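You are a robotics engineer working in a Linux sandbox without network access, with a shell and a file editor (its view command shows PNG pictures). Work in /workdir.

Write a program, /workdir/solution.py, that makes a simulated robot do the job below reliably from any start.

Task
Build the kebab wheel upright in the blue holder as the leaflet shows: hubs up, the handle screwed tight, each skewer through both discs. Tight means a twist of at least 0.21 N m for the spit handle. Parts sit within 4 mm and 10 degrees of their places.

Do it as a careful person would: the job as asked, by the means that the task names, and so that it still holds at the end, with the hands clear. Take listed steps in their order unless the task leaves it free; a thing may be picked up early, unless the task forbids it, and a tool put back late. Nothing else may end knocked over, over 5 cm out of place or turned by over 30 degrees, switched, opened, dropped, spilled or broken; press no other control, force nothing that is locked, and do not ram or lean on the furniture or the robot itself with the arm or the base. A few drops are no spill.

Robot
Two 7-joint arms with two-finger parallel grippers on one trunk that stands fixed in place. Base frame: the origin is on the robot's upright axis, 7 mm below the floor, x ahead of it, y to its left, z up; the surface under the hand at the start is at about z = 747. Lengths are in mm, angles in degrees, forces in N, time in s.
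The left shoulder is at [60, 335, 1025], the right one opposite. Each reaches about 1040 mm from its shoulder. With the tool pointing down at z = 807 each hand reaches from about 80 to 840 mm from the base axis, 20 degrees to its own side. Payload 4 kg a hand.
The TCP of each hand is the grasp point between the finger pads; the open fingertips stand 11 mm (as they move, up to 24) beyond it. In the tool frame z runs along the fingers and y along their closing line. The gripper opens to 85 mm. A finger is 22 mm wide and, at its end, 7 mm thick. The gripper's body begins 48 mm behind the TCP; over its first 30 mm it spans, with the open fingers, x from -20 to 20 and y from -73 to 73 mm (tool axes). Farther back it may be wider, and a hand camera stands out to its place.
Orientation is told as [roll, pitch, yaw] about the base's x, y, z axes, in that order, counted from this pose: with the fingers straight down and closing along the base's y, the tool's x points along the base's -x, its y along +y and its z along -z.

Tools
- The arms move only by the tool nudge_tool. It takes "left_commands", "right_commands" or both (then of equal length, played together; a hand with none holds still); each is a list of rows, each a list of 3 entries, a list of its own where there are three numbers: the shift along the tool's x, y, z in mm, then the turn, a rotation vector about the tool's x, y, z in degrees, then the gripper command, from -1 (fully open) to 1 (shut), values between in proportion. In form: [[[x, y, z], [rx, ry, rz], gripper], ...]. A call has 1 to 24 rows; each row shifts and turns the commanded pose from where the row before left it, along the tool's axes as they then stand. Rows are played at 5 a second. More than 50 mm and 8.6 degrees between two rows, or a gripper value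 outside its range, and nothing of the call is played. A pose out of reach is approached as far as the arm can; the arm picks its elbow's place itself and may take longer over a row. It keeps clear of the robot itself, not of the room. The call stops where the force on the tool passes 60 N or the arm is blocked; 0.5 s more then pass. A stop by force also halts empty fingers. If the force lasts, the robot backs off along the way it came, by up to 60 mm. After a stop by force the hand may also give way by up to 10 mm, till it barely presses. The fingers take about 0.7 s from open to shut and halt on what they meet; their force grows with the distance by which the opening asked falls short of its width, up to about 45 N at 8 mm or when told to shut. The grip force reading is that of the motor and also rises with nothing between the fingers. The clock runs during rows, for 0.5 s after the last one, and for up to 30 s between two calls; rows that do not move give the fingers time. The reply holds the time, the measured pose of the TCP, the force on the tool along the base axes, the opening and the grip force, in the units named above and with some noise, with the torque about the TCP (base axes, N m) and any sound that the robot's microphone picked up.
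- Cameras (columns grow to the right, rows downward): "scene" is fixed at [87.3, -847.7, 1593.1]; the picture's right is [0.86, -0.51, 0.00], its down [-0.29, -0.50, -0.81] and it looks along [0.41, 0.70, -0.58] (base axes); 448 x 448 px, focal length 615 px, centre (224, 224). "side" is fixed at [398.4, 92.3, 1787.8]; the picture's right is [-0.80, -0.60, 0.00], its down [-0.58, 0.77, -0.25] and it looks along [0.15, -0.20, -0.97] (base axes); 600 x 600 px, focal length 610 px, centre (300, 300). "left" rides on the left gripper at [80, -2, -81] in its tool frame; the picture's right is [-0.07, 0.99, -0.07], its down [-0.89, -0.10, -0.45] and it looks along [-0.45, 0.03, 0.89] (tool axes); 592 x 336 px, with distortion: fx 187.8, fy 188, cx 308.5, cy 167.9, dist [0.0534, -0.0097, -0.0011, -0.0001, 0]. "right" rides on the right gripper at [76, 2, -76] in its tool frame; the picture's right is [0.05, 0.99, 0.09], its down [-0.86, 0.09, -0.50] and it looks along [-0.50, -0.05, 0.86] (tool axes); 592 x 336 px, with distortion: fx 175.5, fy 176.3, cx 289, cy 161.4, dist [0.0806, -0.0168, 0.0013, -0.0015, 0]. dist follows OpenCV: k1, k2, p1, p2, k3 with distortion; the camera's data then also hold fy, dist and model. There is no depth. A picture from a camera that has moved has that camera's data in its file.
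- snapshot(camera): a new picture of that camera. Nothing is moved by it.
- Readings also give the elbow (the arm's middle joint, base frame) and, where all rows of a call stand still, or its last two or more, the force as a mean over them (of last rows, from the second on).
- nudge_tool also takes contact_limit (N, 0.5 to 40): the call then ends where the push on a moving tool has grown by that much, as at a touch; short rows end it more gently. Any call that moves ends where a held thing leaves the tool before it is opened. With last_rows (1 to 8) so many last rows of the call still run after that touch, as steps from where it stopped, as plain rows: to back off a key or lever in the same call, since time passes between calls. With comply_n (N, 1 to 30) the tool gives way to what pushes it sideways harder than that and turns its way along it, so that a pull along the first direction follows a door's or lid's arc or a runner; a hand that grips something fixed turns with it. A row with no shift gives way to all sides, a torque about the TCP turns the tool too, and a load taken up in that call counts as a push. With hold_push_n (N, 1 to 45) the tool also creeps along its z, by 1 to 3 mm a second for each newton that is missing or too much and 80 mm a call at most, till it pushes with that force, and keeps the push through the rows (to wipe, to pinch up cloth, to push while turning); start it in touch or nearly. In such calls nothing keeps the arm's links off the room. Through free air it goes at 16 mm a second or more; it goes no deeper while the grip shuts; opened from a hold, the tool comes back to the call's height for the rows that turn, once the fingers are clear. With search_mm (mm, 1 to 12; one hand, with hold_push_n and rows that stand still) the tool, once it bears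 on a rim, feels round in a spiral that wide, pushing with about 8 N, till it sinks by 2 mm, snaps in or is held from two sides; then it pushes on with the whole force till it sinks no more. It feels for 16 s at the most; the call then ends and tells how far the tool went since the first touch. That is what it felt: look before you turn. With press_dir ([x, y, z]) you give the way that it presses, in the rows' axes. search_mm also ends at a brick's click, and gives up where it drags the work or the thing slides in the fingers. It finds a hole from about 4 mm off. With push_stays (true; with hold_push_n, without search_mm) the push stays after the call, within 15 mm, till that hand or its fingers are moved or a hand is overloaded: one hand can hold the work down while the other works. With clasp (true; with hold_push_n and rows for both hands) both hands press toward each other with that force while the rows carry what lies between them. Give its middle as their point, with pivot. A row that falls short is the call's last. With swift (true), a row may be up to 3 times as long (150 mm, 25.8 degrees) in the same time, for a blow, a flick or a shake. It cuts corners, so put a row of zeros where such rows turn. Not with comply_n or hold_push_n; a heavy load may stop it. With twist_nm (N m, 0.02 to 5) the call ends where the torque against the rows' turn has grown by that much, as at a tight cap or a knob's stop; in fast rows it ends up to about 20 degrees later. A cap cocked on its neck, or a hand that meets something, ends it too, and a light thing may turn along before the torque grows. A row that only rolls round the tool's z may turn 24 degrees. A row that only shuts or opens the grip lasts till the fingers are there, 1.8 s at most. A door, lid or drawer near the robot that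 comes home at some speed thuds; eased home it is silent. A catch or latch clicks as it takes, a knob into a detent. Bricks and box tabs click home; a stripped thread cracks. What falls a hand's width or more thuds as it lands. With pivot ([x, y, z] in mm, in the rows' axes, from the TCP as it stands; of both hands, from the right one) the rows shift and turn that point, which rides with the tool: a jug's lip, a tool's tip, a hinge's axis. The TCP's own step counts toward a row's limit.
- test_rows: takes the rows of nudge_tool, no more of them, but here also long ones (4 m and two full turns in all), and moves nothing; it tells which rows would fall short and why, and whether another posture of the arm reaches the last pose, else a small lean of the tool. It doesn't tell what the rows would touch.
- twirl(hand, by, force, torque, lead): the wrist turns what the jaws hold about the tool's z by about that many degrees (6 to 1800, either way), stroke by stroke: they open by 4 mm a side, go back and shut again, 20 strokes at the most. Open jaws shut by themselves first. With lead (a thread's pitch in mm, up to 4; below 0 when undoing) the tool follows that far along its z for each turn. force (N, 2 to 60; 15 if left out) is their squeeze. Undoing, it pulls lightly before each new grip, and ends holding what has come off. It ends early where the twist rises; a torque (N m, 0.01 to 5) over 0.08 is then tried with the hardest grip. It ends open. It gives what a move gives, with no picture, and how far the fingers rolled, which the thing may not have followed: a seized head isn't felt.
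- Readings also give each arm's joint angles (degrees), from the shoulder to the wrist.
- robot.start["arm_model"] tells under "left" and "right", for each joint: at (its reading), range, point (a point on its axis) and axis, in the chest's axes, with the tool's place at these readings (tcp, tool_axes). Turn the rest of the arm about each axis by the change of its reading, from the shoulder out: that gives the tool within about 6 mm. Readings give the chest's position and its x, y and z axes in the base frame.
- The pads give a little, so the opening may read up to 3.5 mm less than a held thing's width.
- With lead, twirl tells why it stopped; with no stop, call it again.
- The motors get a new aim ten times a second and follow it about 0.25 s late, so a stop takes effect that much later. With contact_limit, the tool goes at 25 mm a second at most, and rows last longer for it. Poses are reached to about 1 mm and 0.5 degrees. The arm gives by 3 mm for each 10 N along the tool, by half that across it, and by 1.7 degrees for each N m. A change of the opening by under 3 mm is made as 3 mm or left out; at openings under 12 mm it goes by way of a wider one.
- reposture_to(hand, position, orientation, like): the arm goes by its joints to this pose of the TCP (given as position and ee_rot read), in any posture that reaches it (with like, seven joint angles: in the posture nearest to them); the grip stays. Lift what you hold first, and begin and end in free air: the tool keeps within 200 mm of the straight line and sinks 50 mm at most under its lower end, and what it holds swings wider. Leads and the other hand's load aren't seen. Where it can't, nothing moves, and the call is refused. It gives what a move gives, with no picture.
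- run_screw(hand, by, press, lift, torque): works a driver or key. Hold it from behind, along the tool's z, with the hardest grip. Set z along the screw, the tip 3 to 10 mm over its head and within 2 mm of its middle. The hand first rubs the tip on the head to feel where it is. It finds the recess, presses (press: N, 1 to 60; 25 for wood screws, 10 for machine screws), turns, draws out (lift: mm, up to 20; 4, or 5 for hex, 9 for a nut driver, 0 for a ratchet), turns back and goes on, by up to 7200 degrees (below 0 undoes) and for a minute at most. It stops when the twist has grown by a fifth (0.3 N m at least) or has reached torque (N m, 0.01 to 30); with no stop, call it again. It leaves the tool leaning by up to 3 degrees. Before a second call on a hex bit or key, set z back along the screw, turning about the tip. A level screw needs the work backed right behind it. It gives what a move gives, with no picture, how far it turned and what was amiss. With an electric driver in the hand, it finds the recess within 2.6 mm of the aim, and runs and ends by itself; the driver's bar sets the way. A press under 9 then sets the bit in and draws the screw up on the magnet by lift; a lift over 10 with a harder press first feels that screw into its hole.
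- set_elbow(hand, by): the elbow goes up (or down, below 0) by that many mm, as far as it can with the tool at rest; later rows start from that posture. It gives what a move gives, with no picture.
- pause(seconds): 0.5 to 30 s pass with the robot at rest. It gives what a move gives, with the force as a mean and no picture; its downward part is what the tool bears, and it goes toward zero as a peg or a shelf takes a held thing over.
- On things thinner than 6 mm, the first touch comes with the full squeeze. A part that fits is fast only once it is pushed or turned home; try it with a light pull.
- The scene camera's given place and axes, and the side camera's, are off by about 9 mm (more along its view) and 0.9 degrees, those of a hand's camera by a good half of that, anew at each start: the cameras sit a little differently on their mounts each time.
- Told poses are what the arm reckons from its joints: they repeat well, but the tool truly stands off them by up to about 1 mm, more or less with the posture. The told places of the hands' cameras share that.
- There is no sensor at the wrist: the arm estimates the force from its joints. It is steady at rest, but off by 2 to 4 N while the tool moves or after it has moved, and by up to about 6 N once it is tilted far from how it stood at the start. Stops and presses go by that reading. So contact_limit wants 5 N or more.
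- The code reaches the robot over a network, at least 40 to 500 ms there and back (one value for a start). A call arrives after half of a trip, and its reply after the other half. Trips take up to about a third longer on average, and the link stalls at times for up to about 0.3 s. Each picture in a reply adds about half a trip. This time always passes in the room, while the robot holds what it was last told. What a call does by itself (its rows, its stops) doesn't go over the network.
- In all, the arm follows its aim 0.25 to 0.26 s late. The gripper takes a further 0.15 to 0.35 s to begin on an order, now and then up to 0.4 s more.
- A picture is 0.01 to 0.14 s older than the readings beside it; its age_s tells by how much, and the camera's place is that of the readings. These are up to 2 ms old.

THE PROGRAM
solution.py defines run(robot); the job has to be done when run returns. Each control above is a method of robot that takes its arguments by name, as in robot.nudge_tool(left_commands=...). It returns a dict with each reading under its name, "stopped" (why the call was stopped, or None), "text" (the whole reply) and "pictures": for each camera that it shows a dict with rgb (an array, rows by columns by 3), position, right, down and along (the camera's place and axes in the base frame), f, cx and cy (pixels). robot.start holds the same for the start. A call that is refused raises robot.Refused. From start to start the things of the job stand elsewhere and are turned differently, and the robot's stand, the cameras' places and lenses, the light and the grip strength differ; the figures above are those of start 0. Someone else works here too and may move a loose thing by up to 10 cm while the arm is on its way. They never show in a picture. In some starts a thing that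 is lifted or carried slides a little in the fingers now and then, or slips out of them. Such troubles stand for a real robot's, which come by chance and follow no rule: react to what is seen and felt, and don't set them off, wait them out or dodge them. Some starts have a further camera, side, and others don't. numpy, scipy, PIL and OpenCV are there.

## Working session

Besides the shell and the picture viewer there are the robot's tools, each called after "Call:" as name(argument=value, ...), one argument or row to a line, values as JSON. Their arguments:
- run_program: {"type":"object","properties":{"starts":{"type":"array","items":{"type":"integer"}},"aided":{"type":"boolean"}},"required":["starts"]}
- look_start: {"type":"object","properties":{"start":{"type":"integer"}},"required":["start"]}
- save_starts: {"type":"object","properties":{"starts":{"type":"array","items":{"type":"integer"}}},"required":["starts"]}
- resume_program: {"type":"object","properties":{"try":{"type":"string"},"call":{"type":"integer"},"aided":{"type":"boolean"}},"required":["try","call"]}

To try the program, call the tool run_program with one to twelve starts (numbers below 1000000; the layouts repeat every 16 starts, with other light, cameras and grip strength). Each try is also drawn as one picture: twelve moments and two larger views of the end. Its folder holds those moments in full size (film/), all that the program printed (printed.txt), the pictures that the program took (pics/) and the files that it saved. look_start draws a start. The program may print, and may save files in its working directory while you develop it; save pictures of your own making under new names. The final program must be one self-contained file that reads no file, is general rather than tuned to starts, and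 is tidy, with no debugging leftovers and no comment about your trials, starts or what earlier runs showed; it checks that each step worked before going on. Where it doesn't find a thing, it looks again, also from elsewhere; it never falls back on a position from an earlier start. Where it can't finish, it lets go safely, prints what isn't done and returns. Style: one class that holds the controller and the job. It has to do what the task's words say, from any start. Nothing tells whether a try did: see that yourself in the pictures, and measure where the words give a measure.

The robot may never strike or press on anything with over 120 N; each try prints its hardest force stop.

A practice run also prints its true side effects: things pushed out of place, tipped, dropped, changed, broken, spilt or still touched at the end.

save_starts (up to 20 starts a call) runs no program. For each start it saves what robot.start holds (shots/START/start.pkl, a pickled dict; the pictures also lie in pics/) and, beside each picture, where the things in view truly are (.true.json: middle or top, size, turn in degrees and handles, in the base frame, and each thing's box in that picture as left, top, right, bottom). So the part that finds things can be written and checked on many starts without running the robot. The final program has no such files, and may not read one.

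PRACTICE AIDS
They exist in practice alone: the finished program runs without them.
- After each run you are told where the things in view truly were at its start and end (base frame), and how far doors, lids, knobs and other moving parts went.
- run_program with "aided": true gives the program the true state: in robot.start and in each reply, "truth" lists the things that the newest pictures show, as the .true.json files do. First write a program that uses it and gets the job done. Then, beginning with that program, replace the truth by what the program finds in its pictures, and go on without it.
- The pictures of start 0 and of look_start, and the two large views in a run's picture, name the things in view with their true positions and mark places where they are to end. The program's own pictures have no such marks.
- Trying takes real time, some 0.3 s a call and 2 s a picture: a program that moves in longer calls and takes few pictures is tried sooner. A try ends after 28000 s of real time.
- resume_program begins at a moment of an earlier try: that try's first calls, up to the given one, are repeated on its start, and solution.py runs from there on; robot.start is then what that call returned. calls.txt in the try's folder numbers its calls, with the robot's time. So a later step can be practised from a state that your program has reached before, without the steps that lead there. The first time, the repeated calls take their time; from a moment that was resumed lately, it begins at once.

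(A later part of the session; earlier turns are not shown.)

```bash
cd /workdir; cat src/a_geom.py src/b_things.py src/c_arm.py
```

```text
"""Builds the kebab wheel in the blue holder with two arms and their hand cameras.

Things are found and measured by fitting their known outlines to the edges in
the pictures. Lengths are in mm, angles in degrees, poses are 4 x 4 matrices.
"""
import itertools
from contextlib import suppress
from functools import lru_cache, partial

import cv2
import numpy as np
from numpy.linalg import inv, norm
from scipy.spatial import ConvexHull
from scipy.spatial.transform import Rotation

X, Y, Z = np.eye(3)


class Record:
    """A bundle of named values."""

    def __init__(self, **values):
        vars(self).update(values)


# ---------------------------------------------------------------- geometry

def unit(v):
    return v / np.maximum(norm(v, axis=-1, keepdims=True), 1e-9)


def heading(v):
    return np.degrees(np.arctan2(v[1], v[0]))


def toward(azimuth, elevation=0.0):
    a, e = np.radians([azimuth, elevation])
    return np.array([np.cos(a) * np.cos(e), np.sin(a) * np.cos(e), np.sin(e)])


def wrap(angle, period=360.0):
    return (angle + period / 2) % period - period / 2


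def angle_between(a, b):
    return np.degrees(np.arccos(np.clip(unit(a) @ unit(b), -1, 1)))


def shift(v):
    pose = np.eye(4)
    pose[:3, 3] = v
    return pose


def turn(rotvec, about=(0, 0, 0)):
    pose = np.eye(4)
    pose[:3, :3] = cv2.Rodrigues(np.radians(np.asarray(rotvec, float)))[0]
    pose[:3, 3] = about - pose[:3, :3] @ about
    return pose


def turn_of(pose):
    return Rotation.from_matrix(pose[..., :3, :3]).as_rotvec(degrees=True)


def frame(origin, z, x):
    """The pose at origin with the given z axis and its x axis as near to x as can be."""
    pose = shift(origin)
    z = unit(np.asarray(z, float))
    y = unit(np.cross(z, x))
    pose[:3, :3] = np.column_stack([np.cross(y, z), y, z])
    return pose


def moved(pose, points):
    return np.asarray(points) @ pose[:3, :3].T + pose[:3, 3]


def leaning(azimuth, tilt, roll=0.0):
    """A tool whose wrist leans toward azimuth; without roll its camera is on that side."""
    return turn(Z * azimuth) @ turn(Y * tilt) @ turn(Z * roll) @ turn(X * 180)


def ring(radius, z, sides=32, at=(0, 0), phase=0.0):
    a = np.radians(phase + np.arange(sides) * 360 / sides)
    return np.column_stack([at[0] + radius * np.cos(a), at[1] + radius * np.sin(a), np.full(sides, z)])


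def lathe(*profile, **how):
    """The corners of a convex body of rotation or prism, from (radius, z) pairs."""
    return np.vstack([ring(radius, z, **how) for radius, z in profile])


def grid(*axes):
    return np.stack(np.meshgrid(*axes, indexing="ij"), -1).reshape(-1, len(axes)).astype(float)


def solid(corners):
    centre = (corners.min(0) + corners.max(0)) / 2
    return Record(planes=np.unique(ConvexHull(corners).equations.round(5), axis=0), corners=corners,
                  centre=centre, radius=norm(corners - centre, axis=1).max())


def outside(body, points):
    """How far points lie outside a convex solid, at least."""
    return (points @ body.planes[:, :3].T + body.planes[:, 3]).max(-1)


def shape(bodies, holes=(), step=1.5):
    """Convex solids and points along their edges; holes are (rim corners, face normal)."""
    def along(a, b, first, second, sharp, index):
        count = max(1, round(norm(b - a) / step))
        return [[*(a + (b - a) * (i + 0.5) / count), *unit(b - a), *first, *second, sharp, index]
                for i in range(count)]

    solids, rows = [solid(corners) for corners in bodies], []
    for index, corners in enumerate(bodies):
        hull = ConvexHull(corners)
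        for face, k in itertools.product(range(hull.nsimplex), range(3)):
            first, second = hull.equations[[face, hull.neighbors[face, k]], :3]
            if face < hull.neighbors[face, k] and first @ second < 0.9999:
                ends = corners[np.delete(hull.simplices[face], k)]
                rows += along(*ends, first, second, first @ second < 0.6, index)
    rows = np.array(rows)
    aside = 0.3 * unit(rows[:, 6:9] - rows[:, 9:12])
    free = [(rows[:, 13] == index) | (outside(body, rows[:, :3] + sign * aside) > 0)
            for index, body in enumerate(solids) for sign in (1, -1)]
    rows = rows[np.all(free, 0)].tolist()
    for corners, normal in holes:
        for a, b in zip(corners, np.roll(corners, 1, 0)):
            rows += along(a, b, normal, normal, True, -1)
    rows = np.array(rows)
    return Record(solids=solids, points=rows[:, :3], tangents=rows[:, 3:6], first=rows[:, 6:9],
                  second=rows[:, 9:12], sharp=rows[:, 12] > 0, body=rows[:, 13].astype(int))


# ---------------------------------------------------------------- the things

HOLE_CIRCLE = [46 * toward(60 * i) for i in range(6)]
SOCKET_MOUTH, SOCKET_FLOOR = 46.0, 10.0
COLLAR_TOP, HUB_TOP, SLEEVE_TOP, PLATE = 58.0, 77.0, 177.0, 2.5
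SKEWER_SHAFT = 135.0
PITCH, THREAD = 1.25, 8.0
SEATED = 4.0


def kind(name, bodies, holes=(), step=1.5, period=0, **facts):
    """A sort of thing. Its z axis runs from its foot to its top; it repeats every period degrees."""
    outline = shape(bodies, holes, step)
    points = outline.points[np.unique(outline.points // 4, axis=0, return_index=True)[1]]
    return Record(name=name, period=period, length=max(corners[:, 2].max() for corners in bodies),
                  balls=np.column_stack([points, np.zeros(len(points))]), **vars(outline), **facts)


def middle(thing):
    return moved(thing.pose, Z * thing.kind.length / 2)


def upright(pose):
    return pose[2, 2] > 0.9


def end_over_end(thing):
    return thing.pose @ turn(X * 180, Z * thing.kind.length / 2)


def laid_flat(model, pose, floor):
    """The nearest pose in which a thing of this kind rests on the floor."""
    rise = min((rest[2, 2] for rest in model.attitudes), key=lambda rise: abs(rise - pose[2, 2]))
    heart = model.spots.mean(0)
    flat = frame(moved(pose, heart), toward(heading(pose[:, 2]), np.degrees(np.arcsin(rise))), pose[:3, 0]) \
        @ shift(-heart)
    return shift(Z * (floor - moved(flat, model.points)[:, 2].min())) @ flat


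def turned(pose, end, step):
    return [turn(Z * yaw) @ pose for yaw in np.arange(0, end, step)]


def lying(height, middle, slope=0.0):
    return frame(Z * height, toward(0, slope), Y) @ shift(-Z * middle)


HOLDER = kind(
    "holder", [grid([-50, 50], [-32, 32], [0, 9]), lathe((20, 9), (20, SOCKET_MOUTH))],
    [(ring(7.5, SOCKET_MOUTH, 6), Z), (ring(20.1, 9), Z)], period=180,
    colour="blue", spots=grid([-40, 40], [-15, 15], [9]), rests=turned(np.eye(4), 180, 10))
ROD = kind(
    "spit rod", [lathe((4.6, 0), (7, 2.5), (7, 190.5), (4.4, 194.5), sides=6),
                 lathe((12.8, 49), (12.8, COLLAR_TOP)), lathe((3.8, 194.5), (3.8, 209), (1.8, 212), sides=16)],
    period=60, colour="steel", spots=grid([0], [0], [20, 80, 100, 120, 140, 160, 180]), width=14, slack=10,
    rests=turned(lying(24.5, 106), 360, 4), attitudes=[lying(10.4, 106, -2.9)])
DISC = kind(
    "skewer disc", [lathe((43.1, 0), (43.1, PLATE), sides=48), lathe((12, PLATE), (12, 19))]
    + [lathe((11.5, 0), (11.5, PLATE), sides=24, at=at) for at in HOLE_CIRCLE],
    [(ring(7.5, 19, 6), Z), (ring(7.5, 0, 6), -Z)]
    + [(ring(3.45, z, 14, at), face) for at in HOLE_CIRCLE for z, face in ((PLATE, Z), (0, -Z))],
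    period=60, colour="steel", spots=ring(30, PLATE, 8), width=24, slack=14, rests=turned(np.eye(4), 60, 7.5),
    attitudes=[np.eye(4)])
TOPPLING_DISC = turn(-X * 70) @ shift(-Y * 51.3)
SLEEVE = kind(
    "spacer sleeve", [lathe((10.4, 0), (10.4, 100))], [(ring(7.8, 100), Z), (ring(7.8, 0), -Z)],
    colour="brass", spots=grid([0], [0], range(10, 91, 20)), width=21, slack=16, rests=[shift(Z * 8)],
    attitudes=[np.eye(4), lying(10.4, 50)])
HANDLE = kind(
    "spit handle", [lathe((12.8, 0), (14.7, 4), (14.7, 40.5), (11.6, 45), sides=8, phase=22.5)], period=45,
    colour="black", spots=grid([-6, 6], [0], [8, 22, 36]), width=27, slack=11,
    rests=turned(lying(13.7, 22.5), 180, 15), attitudes=[np.eye(4), lying(13.7, 22.5)])
SKEWER = kind(
    "kebab skewer", [lathe((6.4, SKEWER_SHAFT), (6.4, 167), (4.6, 170), sides=24),
                     lathe((0.5, 0), (2, 7), (2, SKEWER_SHAFT), sides=12)],
    colour="maroon", spots=grid([0], [0], [146, 154, 162]), width=13, slack=12, rests=[shift(Z * 6)],
    attitudes=[lying(4.2, 85, 2.5)])
BLOCK = kind("skewer block", [grid([-65, 65], [-43, 43], [0, 50.5])], step=3, period=180, colour=None)
SLOTS = grid([-46, 0, 46], [-25, 25], [6])
RACK = kind(
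    "block of skewers", [BLOCK.solids[0].corners] + [slot + SKEWER.solids[0].corners for slot in SLOTS], step=3,
    colour="maroon", spots=SLOTS + Z * 154, rests=turned(np.eye(4), 180, 6))
CRADLE = kind(
    "rod rest", [grid([-97, 97], [-21.6, 21.6], [0, 6])]
    + [grid([x - 5.8, x + 5.8], [side * 11.6, side * 21.6], [6, 24]) for x in (-85.4, 62.4) for side in (1, -1)],
    step=2, period=360, colour=None)
PEG = kind("sleeve peg", [lathe((21.7, 0), (21.7, 8)), lathe((6, 8), (6, 50))], colour=None)
CLUTTER = kind("other thing", [lathe((33, 0), (33, 50), (20, 75), sides=12)], step=6, colour="odd")
LEAFLET = kind(
    "leaflet", [np.vstack([grid([0, 190], [-210, 210], [0]), grid([134], [-210, 210], [265])])], step=6,
    period=360, colour="steel", spots=moved(turn(Y * 26.8), grid([0], range(-190, 191, 76), [10, 60, 150])),
    rests=turned(turn(Z * -20), 41, 2))


def atop(base, height, travel):
    """A place in the wheel, on the axis of another thing; the part slides so far down to it."""
    return Record(base=base, hole=None, height=height, travel=travel, targets=[base])


def anywhere(pose, travel=0):
    """A place that is no part of the wheel."""
    return Record(base=Record(pose=pose), hole=None, height=0, travel=travel, targets=[])


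def seat_of(place):
    """The pose of a part in its place. A skewer's runs through a hole in each of its two targets."""
    if place.hole is None:
        return place.base.pose @ shift(Z * place.height)
    top = moved(place.base.pose, HOLE_CIRCLE[place.hole] + Z * PLATE)
    below = min(moved(place.targets[0].pose, HOLE_CIRCLE), key=lambda hole: norm(hole - top))
    return frame(top, top - below, X) @ shift(-Z * SKEWER_SHAFT)


def sits(part, place, tolerance=SEATED):
    seated = Record(kind=part.kind, pose=seat_of(place))
    return norm(middle(part) - middle(seated)) < tolerance and angle_between(part.pose[:3, 2], seated.pose[:3, 2]) < 5


# ---------------------------------------------------------------- the arms

WRIST, UPPER_ARM, FOREARM = 309.3, 421.0, 314.5
STRETCH, FOLD = 722.0, 290.0
EASY_POSTURE = [0, 15, 0, 85, 0, 80, 150]
FOREARM_ROLL = 135
FULLY_OPEN, LET_GO, HOVER = 85.0, 9.0, 25.0


def fingertip(opening):
    """How far the fingertips stand beyond the TCP."""
    return np.sqrt(57.15 ** 2 - (opening / 2 - 5.2) ** 2) - 32.7


@lru_cache(None)
def gripper(opening):
    """The hand in its tool frame: convex solids, and balls that cover them."""
    y, tip = opening / 2, fingertip(opening)
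    pad = grid([-11, 11], [y, y + 7.5], [tip - 38, tip])
    back = np.vstack([grid([-11, 11], [y + 7, y + 14], [tip - 38, tip - 12]), grid([-11, 11], [y + 7], [tip - 5])])
    links = np.vstack([grid([-14, 14], [y, y + 16], [tip - 37]), grid([-14, 14], [y + 33], [tip - 45]),
                       grid([-20, 20], [y - 1, y + 14], [tip - 46]), grid([-20, 20], [5, 20], [-85]),
                       grid([-14, 14], [45, 66 + y / 6], [tip - 90, tip - 103])])
    bodies = [(corners * [1, side, 1], spacing, radius) for side in (1, -1)
              for corners, spacing, radius in ((pad, 7.6, 0), (back, 9, 1), (links, 14, 3))]
    bodies += [(grid([-21, 21], [-43, 43], [-100, -48]), 13, 2), (grid([38, 110], [-27, 27], [-125, -72]), 18, 4),
               (grid([-58, -30], [-24, 24], [-125, -80]), 18, 4), (grid([30, 88], [-50, 50], [-178, -143]), 20, 5)]
    solids, balls = [], [[0, 0, z, 41] for z in range(-115, -300, -25)] + [[0, 0, -95, 36]]
    for corners, spacing, radius in bodies:
        solids.append(solid(corners))
        inner = grid(*(np.linspace(a, b, int(np.ceil((b - a) / spacing)) + 1)
                       for a, b in zip(corners.min(0), corners.max(0))))
        depth = -outside(solids[-1], inner)
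        skin = np.unique(np.vstack([corners, inner[(depth > -3) & (depth < 0.6 * spacing)]]), axis=0)
        balls += np.column_stack([skin, np.full(len(skin), radius)]).tolist()
    solids.append(solid(lathe((41, -85), (45, -350), sides=10)))
    return Record(solids=solids, balls=np.array(balls))


def pad_edges(*lines):
    """The edges of the open finger pads that the hand's own camera sees, from one pad's pairs of ends."""
    ends = np.vstack([np.multiply(lines, [1, side, 1]) for side in (1, -1)])
    points = np.vstack([np.linspace(a, b, 16) for a, b in ends])
    faces = np.tile(X, (len(points), 1))
    return Record(name="finger pads", colour=None, length=0, solids=[], points=points, first=faces, second=faces,
                  tangents=np.repeat(unit(ends[:, 1] - ends[:, 0]), 16, 0), sharp=np.ones(len(points), bool))


OPEN_PADS = pad_edges([(-7, 42.3, 10.1), (8, 42.3, 10.1)], [(-10.9, 42.7, 5), (-10.9, 42.7, -15)],
                      [(10, 44, 9), (10, 48.5, 9)], [(10.7, 49.6, 7), (10.7, 49.6, -2)])


def spun(pose, model):
    """The poses in which a part of this kind is the same as in the given one."""
    return np.array([pose @ turn(Z * spin) for spin in np.arange(0, 360, model.period or 15)])


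def hold(model, dislike, height, tilt, depth, aside=0.0, roll=0, spin=0, width=None, radius=0):
    """A way to grasp a part, as the tool's poses in its frame; the pads pinch it depth behind their tips."""
    width = width or model.width
    pose = shift(Z * height + radius * toward(spin)) @ leaning(spin, tilt) \
        @ shift([-aside, 0, depth - fingertip(width)]) @ turn(Z * roll)
    return Record(poses=spun(np.eye(4), model) @ pose, width=width, dislike=dislike + roll / 90)


def loose_holds(model, heights, tilts=(60, 90, 120), spins=(0,), rolls=(0, 180), width=None):
    """Holds that serve to move a long part from wherever it lies, but not to fit it."""
    return [hold(model, 4 + (height != heights[0]) + abs(spin) / 10, height, tilt, 4, 0, roll, spin, width)
            for height, tilt, spin, roll in itertools.product(heights, tilts, spins, rolls)]


HOLDS = {
    ROD: [hold(ROD, abs(tilt - 65) / 10 + dislike, height, tilt, depth, spin=spin, roll=roll)
          for height, tilt in ((92, 50), (95, 65), (80, 78), (120, 78), (130, 90)) for roll in (0, 180)
          for dislike, depth, spin in ((0, 9, 30), (3, 3, 30), (1.5, 7, 42), (1.5, 7, 18), (3, 3, 0))],
    DISC: [hold(DISC, dislike, 13, tilt, 5, 3, roll, spin) for spin in (0, 20, 40)
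           for dislike, tilt, roll in ((1.5, 20, 0), (0.5, 30, 0), (0.5, 40, 0), (1, 58, 180))],
    SLEEVE: [hold(SLEEVE, abs(tilt - 45) / 20 + (12 - depth) / 2, 72, tilt, depth)
             for tilt in (30, 45, 60, 75, 90) for depth in (12, 8, 3)],
    HANDLE: [hold(HANDLE, tilt / 20, 22.5, tilt, depth, roll=roll)
             for tilt, depth in ((15, 6), (30, 6), (45, 5), (60, 7), (75, 8), (90, 9)) for roll in (0, 180)],
    SKEWER: [hold(SKEWER, abs(tilt - 30) / 20, 154, tilt, 8) for tilt in (15, 25, 35, 45, 55, 65, 80)]
    + [hold(SKEWER, 5, 155, tilt, depth) for tilt, depth in ((80, 2.5), (90, 4))]}
LOOSE_HOLDS = {
    ROD: loose_holds(ROD, (106, 30, 165)),
    DISC: [hold(DISC, 4, 13, tilt, 5, 3, 180, spin) for spin in (0, 20, 40) for tilt in (0, 20, 40)]
    + [hold(DISC, tilt / 10, PLATE / 2, tilt, 7, 0, 180, 30, width=71, radius=40) for tilt in (140, 150, 160)],
    SLEEVE: loose_holds(SLEEVE, (50, 20, 80)),
    HANDLE: loose_holds(HANDLE, (22.5, 11, 34), range(45, 136, 15), (0, -15, 15))
    + loose_holds(HANDLE, [22.5], (80, 90, 100), (0, -11, 11, 22), (90, 270), HANDLE.length),
    SKEWER: loose_holds(SKEWER, [152])}

SCREW_PINCH, SCREW_OPENING = Z * (fingertip(HANDLE.width) - 12), HANDLE.width + HANDLE.slack


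def pinched(part, pose):
    """Whether a held part would be between the pads in this pose."""
    x, y, z = moved(pose, part.kind.points).T
    return ((abs(x) < 12) & (abs(y) > part.width / 2 - 3) & (z < fingertip(part.width))).any()


def reach_for(origin, grasp):
    """The tool's poses on its way to a grasp on a part in a place, and with the part out of there."""
    seat = seat_of(origin)
    grasp, lift = seat @ grasp, seat[:3, 2] * origin.travel + Z * 12
    return np.stack([grasp @ shift(-Z * 55), grasp @ shift(-Z * 25), grasp, shift(lift) @ grasp], -3)


def lower_to(seated, travel):
    """The tool's poses on its way down to where its part is seated, and back."""
    return np.stack([shift(Z * (travel + HOVER)) @ seated, shift(Z * travel / 2) @ seated, seated,
                     seated @ shift(-Z * 45)], -3)


def outlooks(count=20000):
    """Many orientations of the tool, each with a point in front of its camera."""
    draws = np.random.default_rng(0).uniform([0, 0, 0, -0.6, -0.45, 135], [360, 95, 360, 0.6, 0.25, 290], (count, 6))
    return (np.array([leaning(*angles) for angles in draws[:, :3]]),
            np.column_stack([draws[:, 3:5], np.ones(count)]) * draws[:, 5:])


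def matching(pose, other, model):
    """Of the poses in which a part of this kind is the same as in the given one, the nearest to the other."""
    spin = heading((inv(pose) @ other)[:, 0])
    return pose @ turn(Z * (spin - wrap(spin, model.period) if model.period else spin))


def linkage(model, chest):
    """The arm's joints in the base frame. The forearm's roll is kept short of turning the wrist over."""
    axes = unit(np.array(model["axis"])) @ chest[:3, :3].T
    x, _, z = model["tool_axes"]
    points, limits = moved(chest, model["point"]), np.array(model["range"]).T
    limits[:, 4] = -FOREARM_ROLL, FOREARM_ROLL
    return Record(axes=axes, points=points, at=np.array(model["at"]), limits=limits,
                  tool=chest @ frame(model["tcp"], z, x), shoulder=points[1])


def forward(links, joints):
    """The tool's pose, and each joint's place and axis, at these joint angles."""
    pose, points, axes = np.eye(4), [], []
    for axis, point, angle in zip(links.axes, links.points, joints - links.at):
        points.append(pose[:3, :3] @ point + pose[:3, 3])
        axes.append(pose[:3, :3] @ axis)
        pose = pose @ turn(axis * angle, point)
    return pose @ links.tool, np.array(points), np.array(axes)


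def postures(links, joints, path, margin=5):
    """The joint angles that the arm goes through along a path, or None if it would reach an end of its range."""
    low, high = links.limits + [[margin], [-margin]]
    low, high, result = np.minimum(low, joints - 1), np.maximum(high, joints + 1), []
    for goal in path:
        for _ in range(8):
            pose, points, axes = forward(links, joints)
            error = np.r_[(goal[:3, 3] - pose[:3, 3]) / 500, cv2.Rodrigues(goal[:3, :3] @ pose[:3, :3].T)[0][:, 0]]
            if norm(error) < 0.003:
                break
            slopes = np.vstack([np.cross(axes, pose[:3, 3] - points).T / 500, axes.T])
            step = np.degrees(slopes.T @ np.linalg.solve(slopes @ slopes.T + 1e-4 * np.eye(6), error))
            joints = joints + step / max(1, abs(step).max() / 12)
        else:
            return None
        if (joints < low).any() or (joints > high).any():
            return None
        result.append(joints)
    return result


def wrist_of(pose):
    return pose[..., :3, 3] - WRIST * pose[..., :3, 2]


def within_reach(links, pose, spare=15):
    """The pose, drawn in toward the shoulder as far as need be."""
    span = wrist_of(pose) - links.shoulder
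    level = np.sqrt(max((STRETCH - spare) ** 2 - span[2] ** 2, 1))
    return shift(np.r_[span[:2], 0] * min(0, level / norm(span[:2]) - 1)) @ pose


def raised_elbow(links, poses):
    """Where the elbow is for these tool poses when it is as high as can be."""
    span = wrist_of(poses) - links.shoulder
    length, ahead = norm(span, axis=-1, keepdims=True), unit(span)
    reach = (UPPER_ARM ** 2 - FOREARM ** 2 + length ** 2) / (2 * length)
    rise = np.sqrt(np.maximum(UPPER_ARM ** 2 - reach ** 2, 0))
    return links.shoulder + reach * ahead + rise * unit(Z - ahead[..., 2:] * ahead)


def strain(links, poses):
    """How awkward tool poses are with the elbow up: 0 is easy, infinite is out of reach."""
    span = wrist_of(poses) - links.shoulder
    length, forearm = norm(span, axis=-1), unit(wrist_of(poses) - raised_elbow(links, poses))
    bend = np.degrees(np.arccos(np.clip((forearm * poses[..., :3, 2]).sum(-1), -1, 1)))
    excess = [(length - 670) / 40, (370 - length) / 60, (bend - 90) / 15, (35 - bend) / 12,
              (poses[..., 2, 2] - forearm[..., 2]) / 0.4, (abs(span[..., 1]) - 300) / 80,
              (340 - norm(wrist_of(poses)[..., :2], axis=-1)) / 40]
    return np.where((length > STRETCH) | (length < FOLD) | (bend > 110), np.inf, (np.maximum(excess, 0) ** 2).sum(0))


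def glide(start, goal, long_way=False, stride=24.0, swing=7.0):
    """Poses from start to goal: the TCP on a straight line, the roll either way round."""
    change = inv(start) @ goal
    x, y, z, w = Rotation.from_matrix(change[:3, :3]).as_quat()
    roll = wrap(2 * np.degrees(np.arctan2(z, w)))
    tilt = turn_of(change @ turn(-Z * roll))
    roll -= long_way * np.copysign(360, roll)
    count = int(max(norm(change[:3, 3]) / stride, np.hypot(norm(tilt) * 1.4, roll) / swing)) + 1
    return [start @ shift(change[:3, 3] * u) @ turn(tilt * u) @ turn(Z * roll * u)
            for u in np.arange(1, count + 1) / count]


def through(stops, **pace):
    return [pose for a, b in zip(stops, stops[1:]) if not np.allclose(a, b) for pose in glide(a, b, **pace)]


def windings(links, joints, chain):
    """The ways round, short or long, by which the wrist gets to a chain of poses and along it."""
    start, onward = forward(links, joints)[0], [chain[0]] + through(chain, stride=40)
    return [long_way for long_way in (False, True) if postures(
        links, joints, [within_reach(links, pose) for pose in glide(start, chain[0], long_way, 50, 12)] + onward, 7)]


def arch(links, start, goal, rise, long_way):
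    """A path that crosses over at a height above its lower end."""
    height = min(start[2, 3], goal[2, 3]) + rise
    first, last = (within_reach(links, shift(Z * (height - pose[2, 3])) @ pose, 0) if pose[2, 3] < height else pose
                   for pose in (start, goal))
    between = [within_reach(links, pose) for pose in glide(first, last, long_way, 29, 8)[:-1]]
    return through([start, first, *between, last, goal], stride=30, swing=8.4) or [goal]


def clearance(balls, things):
    """The least gap between each set of balls (x, y, z, radius) and the things, up to 40 mm."""
    flat = balls.reshape(-1, 4)
    gaps = np.full(len(flat), 40.0)
    for thing in things:
        centres = np.array([body.centre for body in thing.kind.solids])
        size = max(norm(body.centre - centres[0]) + body.radius for body in thing.kind.solids)
        offset = flat[:, :3] - moved(thing.pose, centres[0])
        near = np.flatnonzero(np.einsum("ij,ij->i", offset, offset) < (size + flat[:, 3] + 40) ** 2)
        local = moved(inv(thing.pose), flat[near, :3])
        for body in thing.kind.solids if len(near) else ():
            gap = norm(local - body.centre, axis=1) - body.radius
            close = gap - flat[near, 3] < 25
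            gap[close] = np.maximum(gap[close], outside(body, local[close]))
            gaps[near] = np.minimum(gaps[near], gap - flat[near, 3])
    return gaps.reshape(balls.shape[:-1]).min(-1)


def carried(poses, balls):
    """Balls given in the tool frame, at each of the poses."""
    poses = np.asarray(poses)
    centres = balls[:, :3] @ poses[:, :3, :3].transpose(0, 2, 1) + poses[:, None, :3, 3]
    return np.concatenate([centres, np.broadcast_to(balls[:, 3:], (len(poses), len(balls), 1))], -1)
```

```bash
cd /workdir; cat src/d_vision.py
```

```text
# ---------------------------------------------------------------- vision

QUARTER_TURN = np.array([[0, 1], [-1, 0]])
DIRECTIONS = 8
BY_CHANCE, CLEAR = 0.15, 0.24
FINEST_SCALE = 0.75  # pixels per mm; a closer view tells no more, since the outlines are only so exact


def lens(picture):
    return np.array([[picture["f"], 0, picture["cx"]], [0, picture.get("fy", picture["f"]), picture["cy"]], [0, 0, 1]])


def told_place(picture):
    return frame(picture["position"], picture["along"], picture["right"])


def view_of(picture, arm, stances):
    """A hand camera's picture without distortion, with where both hands stood."""
    matrix, size = lens(picture), picture["rgb"].shape[1::-1]
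    source = cv2.initUndistortRectifyMap(matrix, np.array(picture.get("dist", np.zeros(5)), float), None, matrix,
                                         size, cv2.CV_32FC2)[0]
    rgb = cv2.remap(picture["rgb"], source, None, cv2.INTER_CUBIC, borderMode=cv2.BORDER_REPLICATE)
    stances[arm.name].pose = told = told_place(picture) @ inv(arm.told_mount)
    framed = np.pad(((source > 3) & (source < np.array(size) - 4)).all(2)[3:-3, 3:-3], 3)
    return Record(rgb=rgb, framed=framed, lens=matrix, hand=arm.name, mount=arm.mount, stances=stances, told=told,
                  maps={})


def camera(view):
    return view.stances[view.hand].pose @ view.mount.pose


def placed(view, thing):
    """The thing's pose when the view was taken; a held thing's own pose is in the tool frame."""
    return view.stances[thing.hand].pose @ thing.pose if thing.hand else thing.pose


def project(view, points):
    rays = moved(inv(camera(view)), points) @ view.lens.T
    return rays[..., :2] / np.maximum(rays[..., 2:], 1)


def pixel_index(view, pixels):
    height, width = view.framed.shape
    return (np.clip(pixels[..., 1] + 0.5, 0, height - 1).astype(np.int32) * width
            + np.clip(pixels[..., 0] + 0.5, 0, width - 1).astype(np.int32))


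def sample(image, pixels):
    return cv2.remap(image, pixels.astype(np.float32), None, cv2.INTER_CUBIC, borderMode=cv2.BORDER_REPLICATE)


def blurred(image, sigma):
    return cv2.GaussianBlur(image.astype(np.float32), (0, 0), sigma)


def kept(function):
    """Computes a map of a view only once."""
    def lookup(view, *how):
        key = function.__name__, how
        if key not in view.maps:
            view.maps[key] = function(view, *how)
        return view.maps[key]
    return lookup


@kept
def light(view):
    return blurred((view.rgb / 255) ** 2.2, 0.6)


@kept
def uncovered(view):
    """The pixels that show the room and not a hand."""
    mask = view.framed.astype(np.uint8)
    for stance in view.stances.values():
        for body in gripper(stance.opening).solids:
            corners = moved(stance.pose, body.corners)
            ahead = moved(inv(camera(view)), corners)[:, 2] > 8
            if ahead.mean() > 0.7:
                hull = cv2.convexHull(project(view, corners[ahead]).astype(np.int32))
                cv2.fillConvexPoly(mask, hull, 0)
    return cv2.erode(mask, np.ones((9, 9), np.uint8)).astype(np.float32)


@kept
def edge_maps(view, slack):
    """For each direction, how much more than by chance there is an edge within slack pixels."""
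    image = blurred(np.log(view.rgb + 40.0), 0.9)
    dx, dy = (cv2.Sobel(image, cv2.CV_32F, *order, scale=1 / 8) for order in ((1, 0), (0, 1)))
    dx, dy = (d + 1.5 * (d - d.mean(2, keepdims=True)) for d in (dx, dy))
    slopes = [norm(dx * np.cos(a) + dy * np.sin(a), axis=2) for a in np.arange(DIRECTIONS) * np.pi / DIRECTIONS]
    maps = []
    for index, slope in enumerate(slopes):
        strength = np.maximum(slope - 1.5 * slopes[index - DIRECTIONS // 2] - 0.008, 0)
        strength = strength / (cv2.dilate(strength, np.ones((5, 5))) + 0.04)
        strength = cv2.dilate(strength, cv2.getStructuringElement(cv2.MORPH_ELLIPSE, (2 * slack + 1,) * 2))
        maps.append((strength - cv2.blur(strength, (25, 25))) * view.framed)
    return np.array(maps, np.float32).ravel()


@kept
def colour_map(view, colour):
    """From 0 to 1, how well each pixel suits a colour, judged against the bench's own."""
    image = blurred(view.rgb, 0.8) + 4
    bench = np.median(image[uncovered(view) > 0], 0)
    red, green, blue = np.moveaxis(np.log(image), 2, 0)
    warmth, bench_warmth = red - blue, np.log(bench[0] / bench[2])
    shade = np.log(image.max(2) / bench.max())
    contrast = np.log(image + 16) - np.log(cv2.medianBlur(view.rgb, 61) + 20.0)
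    suits = {"odd": norm(4 * contrast - 3 * contrast.mean(2, keepdims=True), axis=2) / 0.3 - 1.3,
             "blue": -warmth / 0.3 - 0.5,
             "steel": np.minimum(2.2 - 3 * abs(warmth) / max(bench_warmth, 0.3), 3 * shade + 2.5),
             "brass": np.minimum((warmth - bench_warmth) / 0.3, (green - blue) / 0.25 - 1.2),
             "black": np.minimum(-2.5 * shade - 1, 2.5 - 3 * abs(warmth)),
             "maroon": np.minimum((red - green - np.log(bench[0] / bench[1])) / 0.1, -3 * shade)}[colour]
    return (np.clip(suits, 0, 1) * uncovered(view)).astype(np.float32).ravel()


def hidden(eye, points, blockers):
    """Which points are covered from the eye by (solids, pose, margin) blockers."""
    covered = np.zeros(len(points), bool)
    for solids, pose, margin in blockers:
        back = inv(pose)
        local = moved(back, points)
        origin = moved(back, eye)
        rays = origin - local
        for body in solids:
            nearest = np.clip(((body.centre - local) * rays).sum(1) / (rays * rays).sum(1), 0, 1)
            near = ~covered & (norm(local + nearest[:, None] * rays - body.centre, axis=1) < body.radius + margin)
            if near.any() and outside(body, origin) > 12:
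                depth = margin - local[near] @ body.planes[:, :3].T - body.planes[:, 3]
                rate = rays[near] @ body.planes[:, :3].T + 1e-9
                covered[near] = np.where(rate < 0, depth / rate, 0).max(1, initial=0) \
                    < np.where(rate > 0, depth / rate, 1).min(1, initial=1)
    return covered


def contour(view, model, pose, most, blockers=None):
    """Up to so many points of the model's edges as the view sees them, their pixels and normals."""
    eye = camera(view)[:3, 3]
    rays = moved(inv(pose), eye) - model.points
    first, second = (np.einsum("ij,ij->i", rays, face) > 0 for face in (model.first, model.second))
    chosen = np.flatnonzero((first != second) | (model.sharp & first))
    chosen = chosen[np.linspace(0, len(chosen) - 1, min(most, len(chosen))).astype(int)]
    points = moved(pose, model.points[chosen])
    if blockers is not None:
        seen = view.framed.ravel()[pixel_index(view, project(view, points))]
        seen[seen] = ~hidden(eye, points[seen], [(model.solids, pose, -0.05), *blockers])
        chosen, points = chosen[seen], points[seen]
    pixels = project(view, points)
    normals = unit(project(view, points + 0.1 * model.tangents[chosen] @ pose[:3, :3].T) - pixels) @ QUARTER_TURN
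    return points, pixels, normals


def blockers_of(view, thing, things):
    """All that may cover the thing in the view."""
    if thing.kind is OPEN_PADS:
        return []
    return [(other.kind.solids, placed(view, other), -0.3) for other in things if other is not thing] \
        + [(gripper(stance.opening).solids, stance.pose, 2.0) for stance in view.stances.values()]


def edge_strengths(view, index, normals, slack):
    direction = np.round(np.arctan2(normals[:, 1], normals[:, 0]) / np.pi * DIRECTIONS).astype(int) % DIRECTIONS
    return edge_maps(view, slack)[index + direction * view.framed.size]


def scores(view, model, pose, offsets, slack, most, blockers=None):
    """How well the view shows the model at the pose plus each offset, and what share of it is in sight."""
    points, _, normals = contour(view, model, pose, most, blockers)
    to_pixels = (view.lens @ inv(camera(view))[:3]).astype(np.float32)
    steps = (offsets @ to_pixels[:, :3].T).astype(np.float32)

    def indices(spots):
        rays = steps[:, None] + (spots @ to_pixels[:, :3].T + to_pixels[:, 3]).astype(np.float32)
        return pixel_index(view, rays[..., :2] / np.maximum(rays[..., 2:], 1))

    index = indices(points)
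    sight = uncovered(view).ravel()[index] if blockers is None else np.ones(index.shape, np.float32)
    score = (edge_strengths(view, index, normals, slack) * sight).sum(1) / most
    if model.colour:
        weight = 0.25 if slack else 0.08
        score += weight * colour_map(view, model.colour)[indices(moved(pose, model.spots))].mean(1)
    return score, sight.sum(1) / most


def distinct(model, found, count, apart):
    """The best of the (score, pose) pairs, without those that lie close to a better one."""
    chosen, marks = [], np.full((1, 2, 3), np.inf)
    for score, pose in sorted(found, key=lambda item: -item[0]):
        ends = moved(pose, [0 * Z, model.length * Z])
        if len(chosen) < count and norm(marks - ends, axis=2).max(1).min() > apart:
            chosen.append((score, pose))
            marks = np.vstack([marks, [ends]])
    return chosen


def snap(views, thing, things, poses, offsets, slack=1, count=1, most=240):
    """The thing's likeliest (score, pose) pairs among the poses and offsets, which are given in its parent frame."""
    total, sight = np.zeros((2, len(poses), len(offsets)))
    for view in views:
        parent = view.stances[thing.hand].pose if thing.hand else np.eye(4)
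        blockers = None if things is None else blockers_of(view, thing, things)
        for index, pose in enumerate(poses):
            score, share = scores(view, thing.kind, parent @ pose, offsets @ parent[:3, :3].T, slack, most, blockers)
            total[index] += score
            sight[index] += share
    found = [(row[index], shift(offsets[index]) @ pose)
             for row, pose in zip(total / (sight + 1), poses) for index in np.argsort(-row)[:8]]
    return distinct(thing.kind, found, count, 5)


def best_views(views, point, count):
    return sorted(views, key=lambda view: norm(camera(view)[:3, 3] - point)
                  + 400 * (1 - uncovered(view).ravel()[pixel_index(view, project(view, point))]))[:count]


def proposals(views, model, low, high, floor, count):
    """The likeliest things of a kind that rest on the bench between two corners."""
    tile, step = (60, 3) if len(model.rests) == 1 else (180, 5)
    offsets, found = grid(*[np.arange(-tile / 2, tile / 2, step)] * 2, [0]), []
    for centre in grid(*(np.arange(a + tile / 2, b + tile / 2, tile) for a, b in zip(low, high)), [floor]):
        nearest = best_views(views, centre, 4)
        for pose in shift(centre) @ np.array(model.rests):
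            score, sight = np.sum([scores(view, model, pose, offsets, 1, 48) for view in nearest], 0)
            score /= sight + 1
            found += [(score[index], shift(offsets[index]) @ pose) for index in np.argsort(-score)[:12]]
    things = [Record(kind=model, pose=pose, hand=None) for _, pose in distinct(model, found, 8 * count, 20)]
    yaws = np.unique(np.array([-1, 0, 1]) * norm(turn_of(model.rests[:2][-1] @ inv(model.rests[0]))) / 3)
    for thing in things:
        poses = [turn(Z * yaw, middle(thing)) @ thing.pose for yaw in yaws]
        thing.score, thing.pose = snap(views, thing, None, poses, grid(*[np.arange(-12, 12.1, 1.5)] * 2, [0]), 0)[0]
    return sorted(things, key=lambda thing: -thing.score)[:count]


def edges_near(view, pixels, normals, reach):
    """For each pixel the way to the likeliest edge along its normal, and that edge's clearness from 0 to 1."""
    if reach > 4:
        slides = grid(*[range(-reach, reach + 1)] * 2)
        slide = slides[edge_strengths(view, pixel_index(view, pixels + slides[:, None]), normals, 1).sum(1).argmax()]
        way, clearness = edges_near(view, pixels + slide, normals, 3)
        return way + normals @ slide, clearness
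    steps = np.arange(-reach - 1, reach + 1.01, 0.5)
    lines = pixels[:, None] + steps[:, None] * normals[:, None]
    left, middle, right = (sample(light(view), lines + side * (normals @ QUARTER_TURN)[:, None])
                           for side in (-1.2, 0, 1.2))
    profile = (left + middle + right) / 3
    gain = (np.maximum(profile.mean(1, keepdims=True), 0) + 0.015) ** -0.7
    slope = norm((profile[:, 2:] - profile[:, :-2]) * gain, axis=2)
    sideways = norm((left - right)[:, 2:-2] * gain, axis=2) / 2.4
    before, at, after = slope[:, :-2], slope[:, 1:-1], slope[:, 2:]
    strength = np.maximum(at - sideways - 0.015, 0) * ((at >= after) & (at > before))
    clear = strength / (strength + 0.06)
    best = np.arange(len(pixels)), (clear * np.exp(-0.5 * (steps[2:-2] / (0.6 * reach)) ** 2)).argmax(1)
    fraction = 0.25 * (before[best] - after[best]) / np.minimum(before[best] - 2 * at[best] + after[best], -1e-6)
    return steps[2:-2][best[1]] + np.clip(fraction, -0.3, 0.3), clear[best]


def hits(views, thing, things):
    """From 0 to 1, how well each visible point of the thing's outline lies on a clear edge."""
    clear = [np.zeros(15)]
    for view in views:
        _, pixels, normals = contour(view, thing.kind, placed(view, thing), 300, blockers_of(view, thing, things))
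        if len(pixels):
            way, clearness = edges_near(view, pixels, normals, 2)
            clear.append(clearness * np.exp(-0.5 * (way / 0.7) ** 2))
    return np.concatenate(clear)


def agreement(views, thing, things):
    return hits(views, thing, things).mean()


def tint(views, thing, things):
    """From 0 to 1, how well the thing has its kind's colour where it is in sight."""
    suits = [[0]]
    for view in views:
        spots = moved(placed(view, thing), thing.kind.spots)
        index = pixel_index(view, project(view, spots))
        seen = (uncovered(view).ravel()[index] > 0) & ~hidden(camera(view)[:3, 3], spots, blockers_of(view, thing, things))
        suits.append(colour_map(view, thing.kind.colour)[index[seen]])
    return np.concatenate(suits).mean()


def bore_shade(views, handle, things):
    """From 0 to 1, how much darker the middle of the handle's foot is than the face round it."""
    spots = moved(handle.pose, np.vstack([ring(1.5, -0.3, 12), ring(8, -0.3, 12)]))
    shades, weights = [0], [1e-3]
    for view in views:
        eye, pixels = camera(view)[:3, 3], project(view, spots)
        if moved(inv(handle.pose), eye)[2] < 0 and view.framed.ravel()[pixel_index(view, pixels)].all() \
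                and not hidden(eye, spots, blockers_of(view, handle, things)).any():
            inner, outer = sample(light(view), pixels.reshape(2, 12, 2)).sum(2)
            shades.append(1 - inner.mean() / np.percentile(outer, 30))
            weights.append((np.linalg.svd(pixels[12:] - pixels.mean(0))[1].min() / 20) ** 4)
    return np.average(shades, weights=weights)


def loosely(holder, give, twist, pivot=None):
    """An unknown for fit: a pose that may shift and turn by about so much along its parent's axes."""
    spread = np.maximum(np.r_[np.broadcast_to(give, 3), np.broadcast_to(twist, 3)], 1e-3)
    pivot = holder.pose[:3, 3] if pivot is None else pivot
    return Record(holder=holder, start=holder.pose, pivot=np.array(pivot, float), spread=spread, change=np.zeros(6))


def unsteady(views):
    """Unknowns for fit: how far the hands stood off their told poses when they took the views."""
    stances = [view.stances[view.hand] for view in views]
    for view, stance in zip(views, stances):
        stance.pose = view.told
    return [loosely(stance, 0.5, 0.03) for stance in stances]


def fit(views, fitted, things, unknowns, reaches=(3, 2, 2)):
    """Adjusts the unknown poses (of things, hands and camera mounts) till the outlines lie on edges."""
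    stiffness = np.concatenate([unknown.spread for unknown in unknowns]) ** -2.0
    state = np.concatenate([unknown.change for unknown in unknowns])
    for reach in reaches:
        slopes, ways, weights = [np.zeros((0, len(state)))], [[]], [[]]
        for view, thing in itertools.product(views, fitted):
            if thing.kind is OPEN_PADS and (thing.hand != view.hand or view.stances[view.hand].opening < 84):
                continue
            points, pixels, normals = contour(view, thing.kind, placed(view, thing), 500,
                                              blockers_of(view, thing, things))
            if not len(points):
                continue
            pull = np.column_stack([((project(view, points + 0.1 * axis) - pixels) * normals).sum(1) * 10
                                    for axis in (X, Y, Z)])
            stance, rows = view.stances[view.hand], np.zeros((len(points), len(state)))
            for index, unknown in enumerate(unknowns):
                holder = unknown.holder
                sign = (holder is thing) + (holder is view.stances.get(thing.hand)) \
                    - (holder is stance) - (holder is view.mount)
                if sign:
                    parent = view.stances[holder.hand].pose if holder.hand else np.eye(4)
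                    lever = moved(inv(parent), points) - unknown.pivot - state[6 * index:6 * index + 3]
                    local = sign * pull @ parent[:3, :3]
                    rows[:, 6 * index:6 * index + 6] = np.hstack([local, np.radians(np.cross(lever, local))])
            way, clearness = edges_near(view, pixels, normals, reach)
            noise = np.maximum(norm(pull, axis=1) / FINEST_SCALE, 1)
            slopes.append(rows / noise[:, None])
            ways.append(way / noise)
            weights.append(clearness ** 2 * np.minimum(norm(pull, axis=1), 1.5))
        slopes, ways, weights = np.vstack(slopes), np.concatenate(ways), np.concatenate(weights)
        step = np.zeros(len(state))
        for _ in range(6):
            trust = weights / (1 + ((ways - slopes @ step) / (reach / 4)) ** 2)
            step = np.linalg.solve((slopes.T * trust) @ slopes + np.diag(stiffness),
                                   slopes.T @ (trust * ways) - stiffness * state)
        state += step
        for unknown, change in zip(unknowns, state.reshape(-1, 6)):
            unknown.change = change.copy()
            unknown.holder.pose = shift(change[:3]) @ turn(change[3:], unknown.pivot) @ unknown.start


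def refit(views, thing, things, poses, leeway):
    """Fits the thing from each of the poses, and returns (clearness, pose) pairs; leeway makes its unknown.

    Outline that one pose hides and another shows counts as no better than chance.
    """
    results = []
    for thing.pose in poses:
        fit(views, [thing], things, [leeway(thing)], (4, 3, 2, 2))
        results.append((hits(views, thing, things), tint(views, thing, things), thing.pose))
    most = max((len(clear) for clear, _, _ in results), default=0)
    return [(BY_CHANCE + (clear - BY_CHANCE).sum() / most + 0.15 * (colour - 0.7), pose)
            for clear, colour, pose in results]


def patches(views, model, things, low, high, least=0.25, spare=2, count=10):
    """Clouds of points between two corners that have a kind's colour and belong to no known thing."""
    points = grid(*(np.arange(a, b, 5) for a, b in zip(low, high)))
    votes, sight = np.zeros((2, len(points)))
    for view in views:
        index = pixel_index(view, project(view, points))
        votes += colour_map(view, model.colour)[index]
        sight += uncovered(view).ravel()[index]
    votes /= sight + 1
    points, votes = points[votes > least], votes[votes > least]
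    free = clearance(np.pad(points, [(0, 0), (0, 1)])[:, None], things) > spare
    points, votes, clouds = points[free], votes[free] - (points[free, 2] - low[2]) / 1000, []
    while len(points) and len(clouds) < count:
        near = norm(points - points[votes.argmax()], axis=1) < 50
        clouds.append(points[near & (votes > 0.8 * votes.max())])
        points, votes = points[~near], votes[~near]
    return clouds


def home_in(views, thing, poses, spreads, chance):
    """Improves poses of a thing that may lie in any attitude by ever smaller random turns; the best come first."""
    heart, offsets = thing.kind.spots.mean(0), grid(*[[-2, -1, 0, 1, 2]] * 3)
    for spread in spreads:
        tries = [pose @ turn(chance.normal(0, spread, 3) * bool(index), heart)
                 for pose in poses for index in range(300 // len(poses))]
        poses = [pose for _, pose in snap(views, thing, None, tries, offsets * (1 + spread / 4), count=12, most=80)]
    return poses


def poses_on(views, model, cloud, chance, count=20000):
    """Of many random poses that touch a cloud of points, those with the most spots on the kind's colour."""
    poses = np.tile(np.eye(4), (count, 1, 1))
    poses[:, :3, :3] = Rotation.from_quat(chance.normal(size=(count, 4))).as_matrix()
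    spots = model.spots @ poses[:, :3, :3].transpose(0, 2, 1)
    poses[:, :3, 3] = chance.choice(cloud, count) - spots[range(count), chance.integers(len(model.spots), size=count)]
    spots += poses[:, None, :3, 3]
    votes = sum(colour_map(view, model.colour)[pixel_index(view, project(view, spots))].sum(1) for view in views)
    return poses[np.argsort(-votes)[:300]]
```

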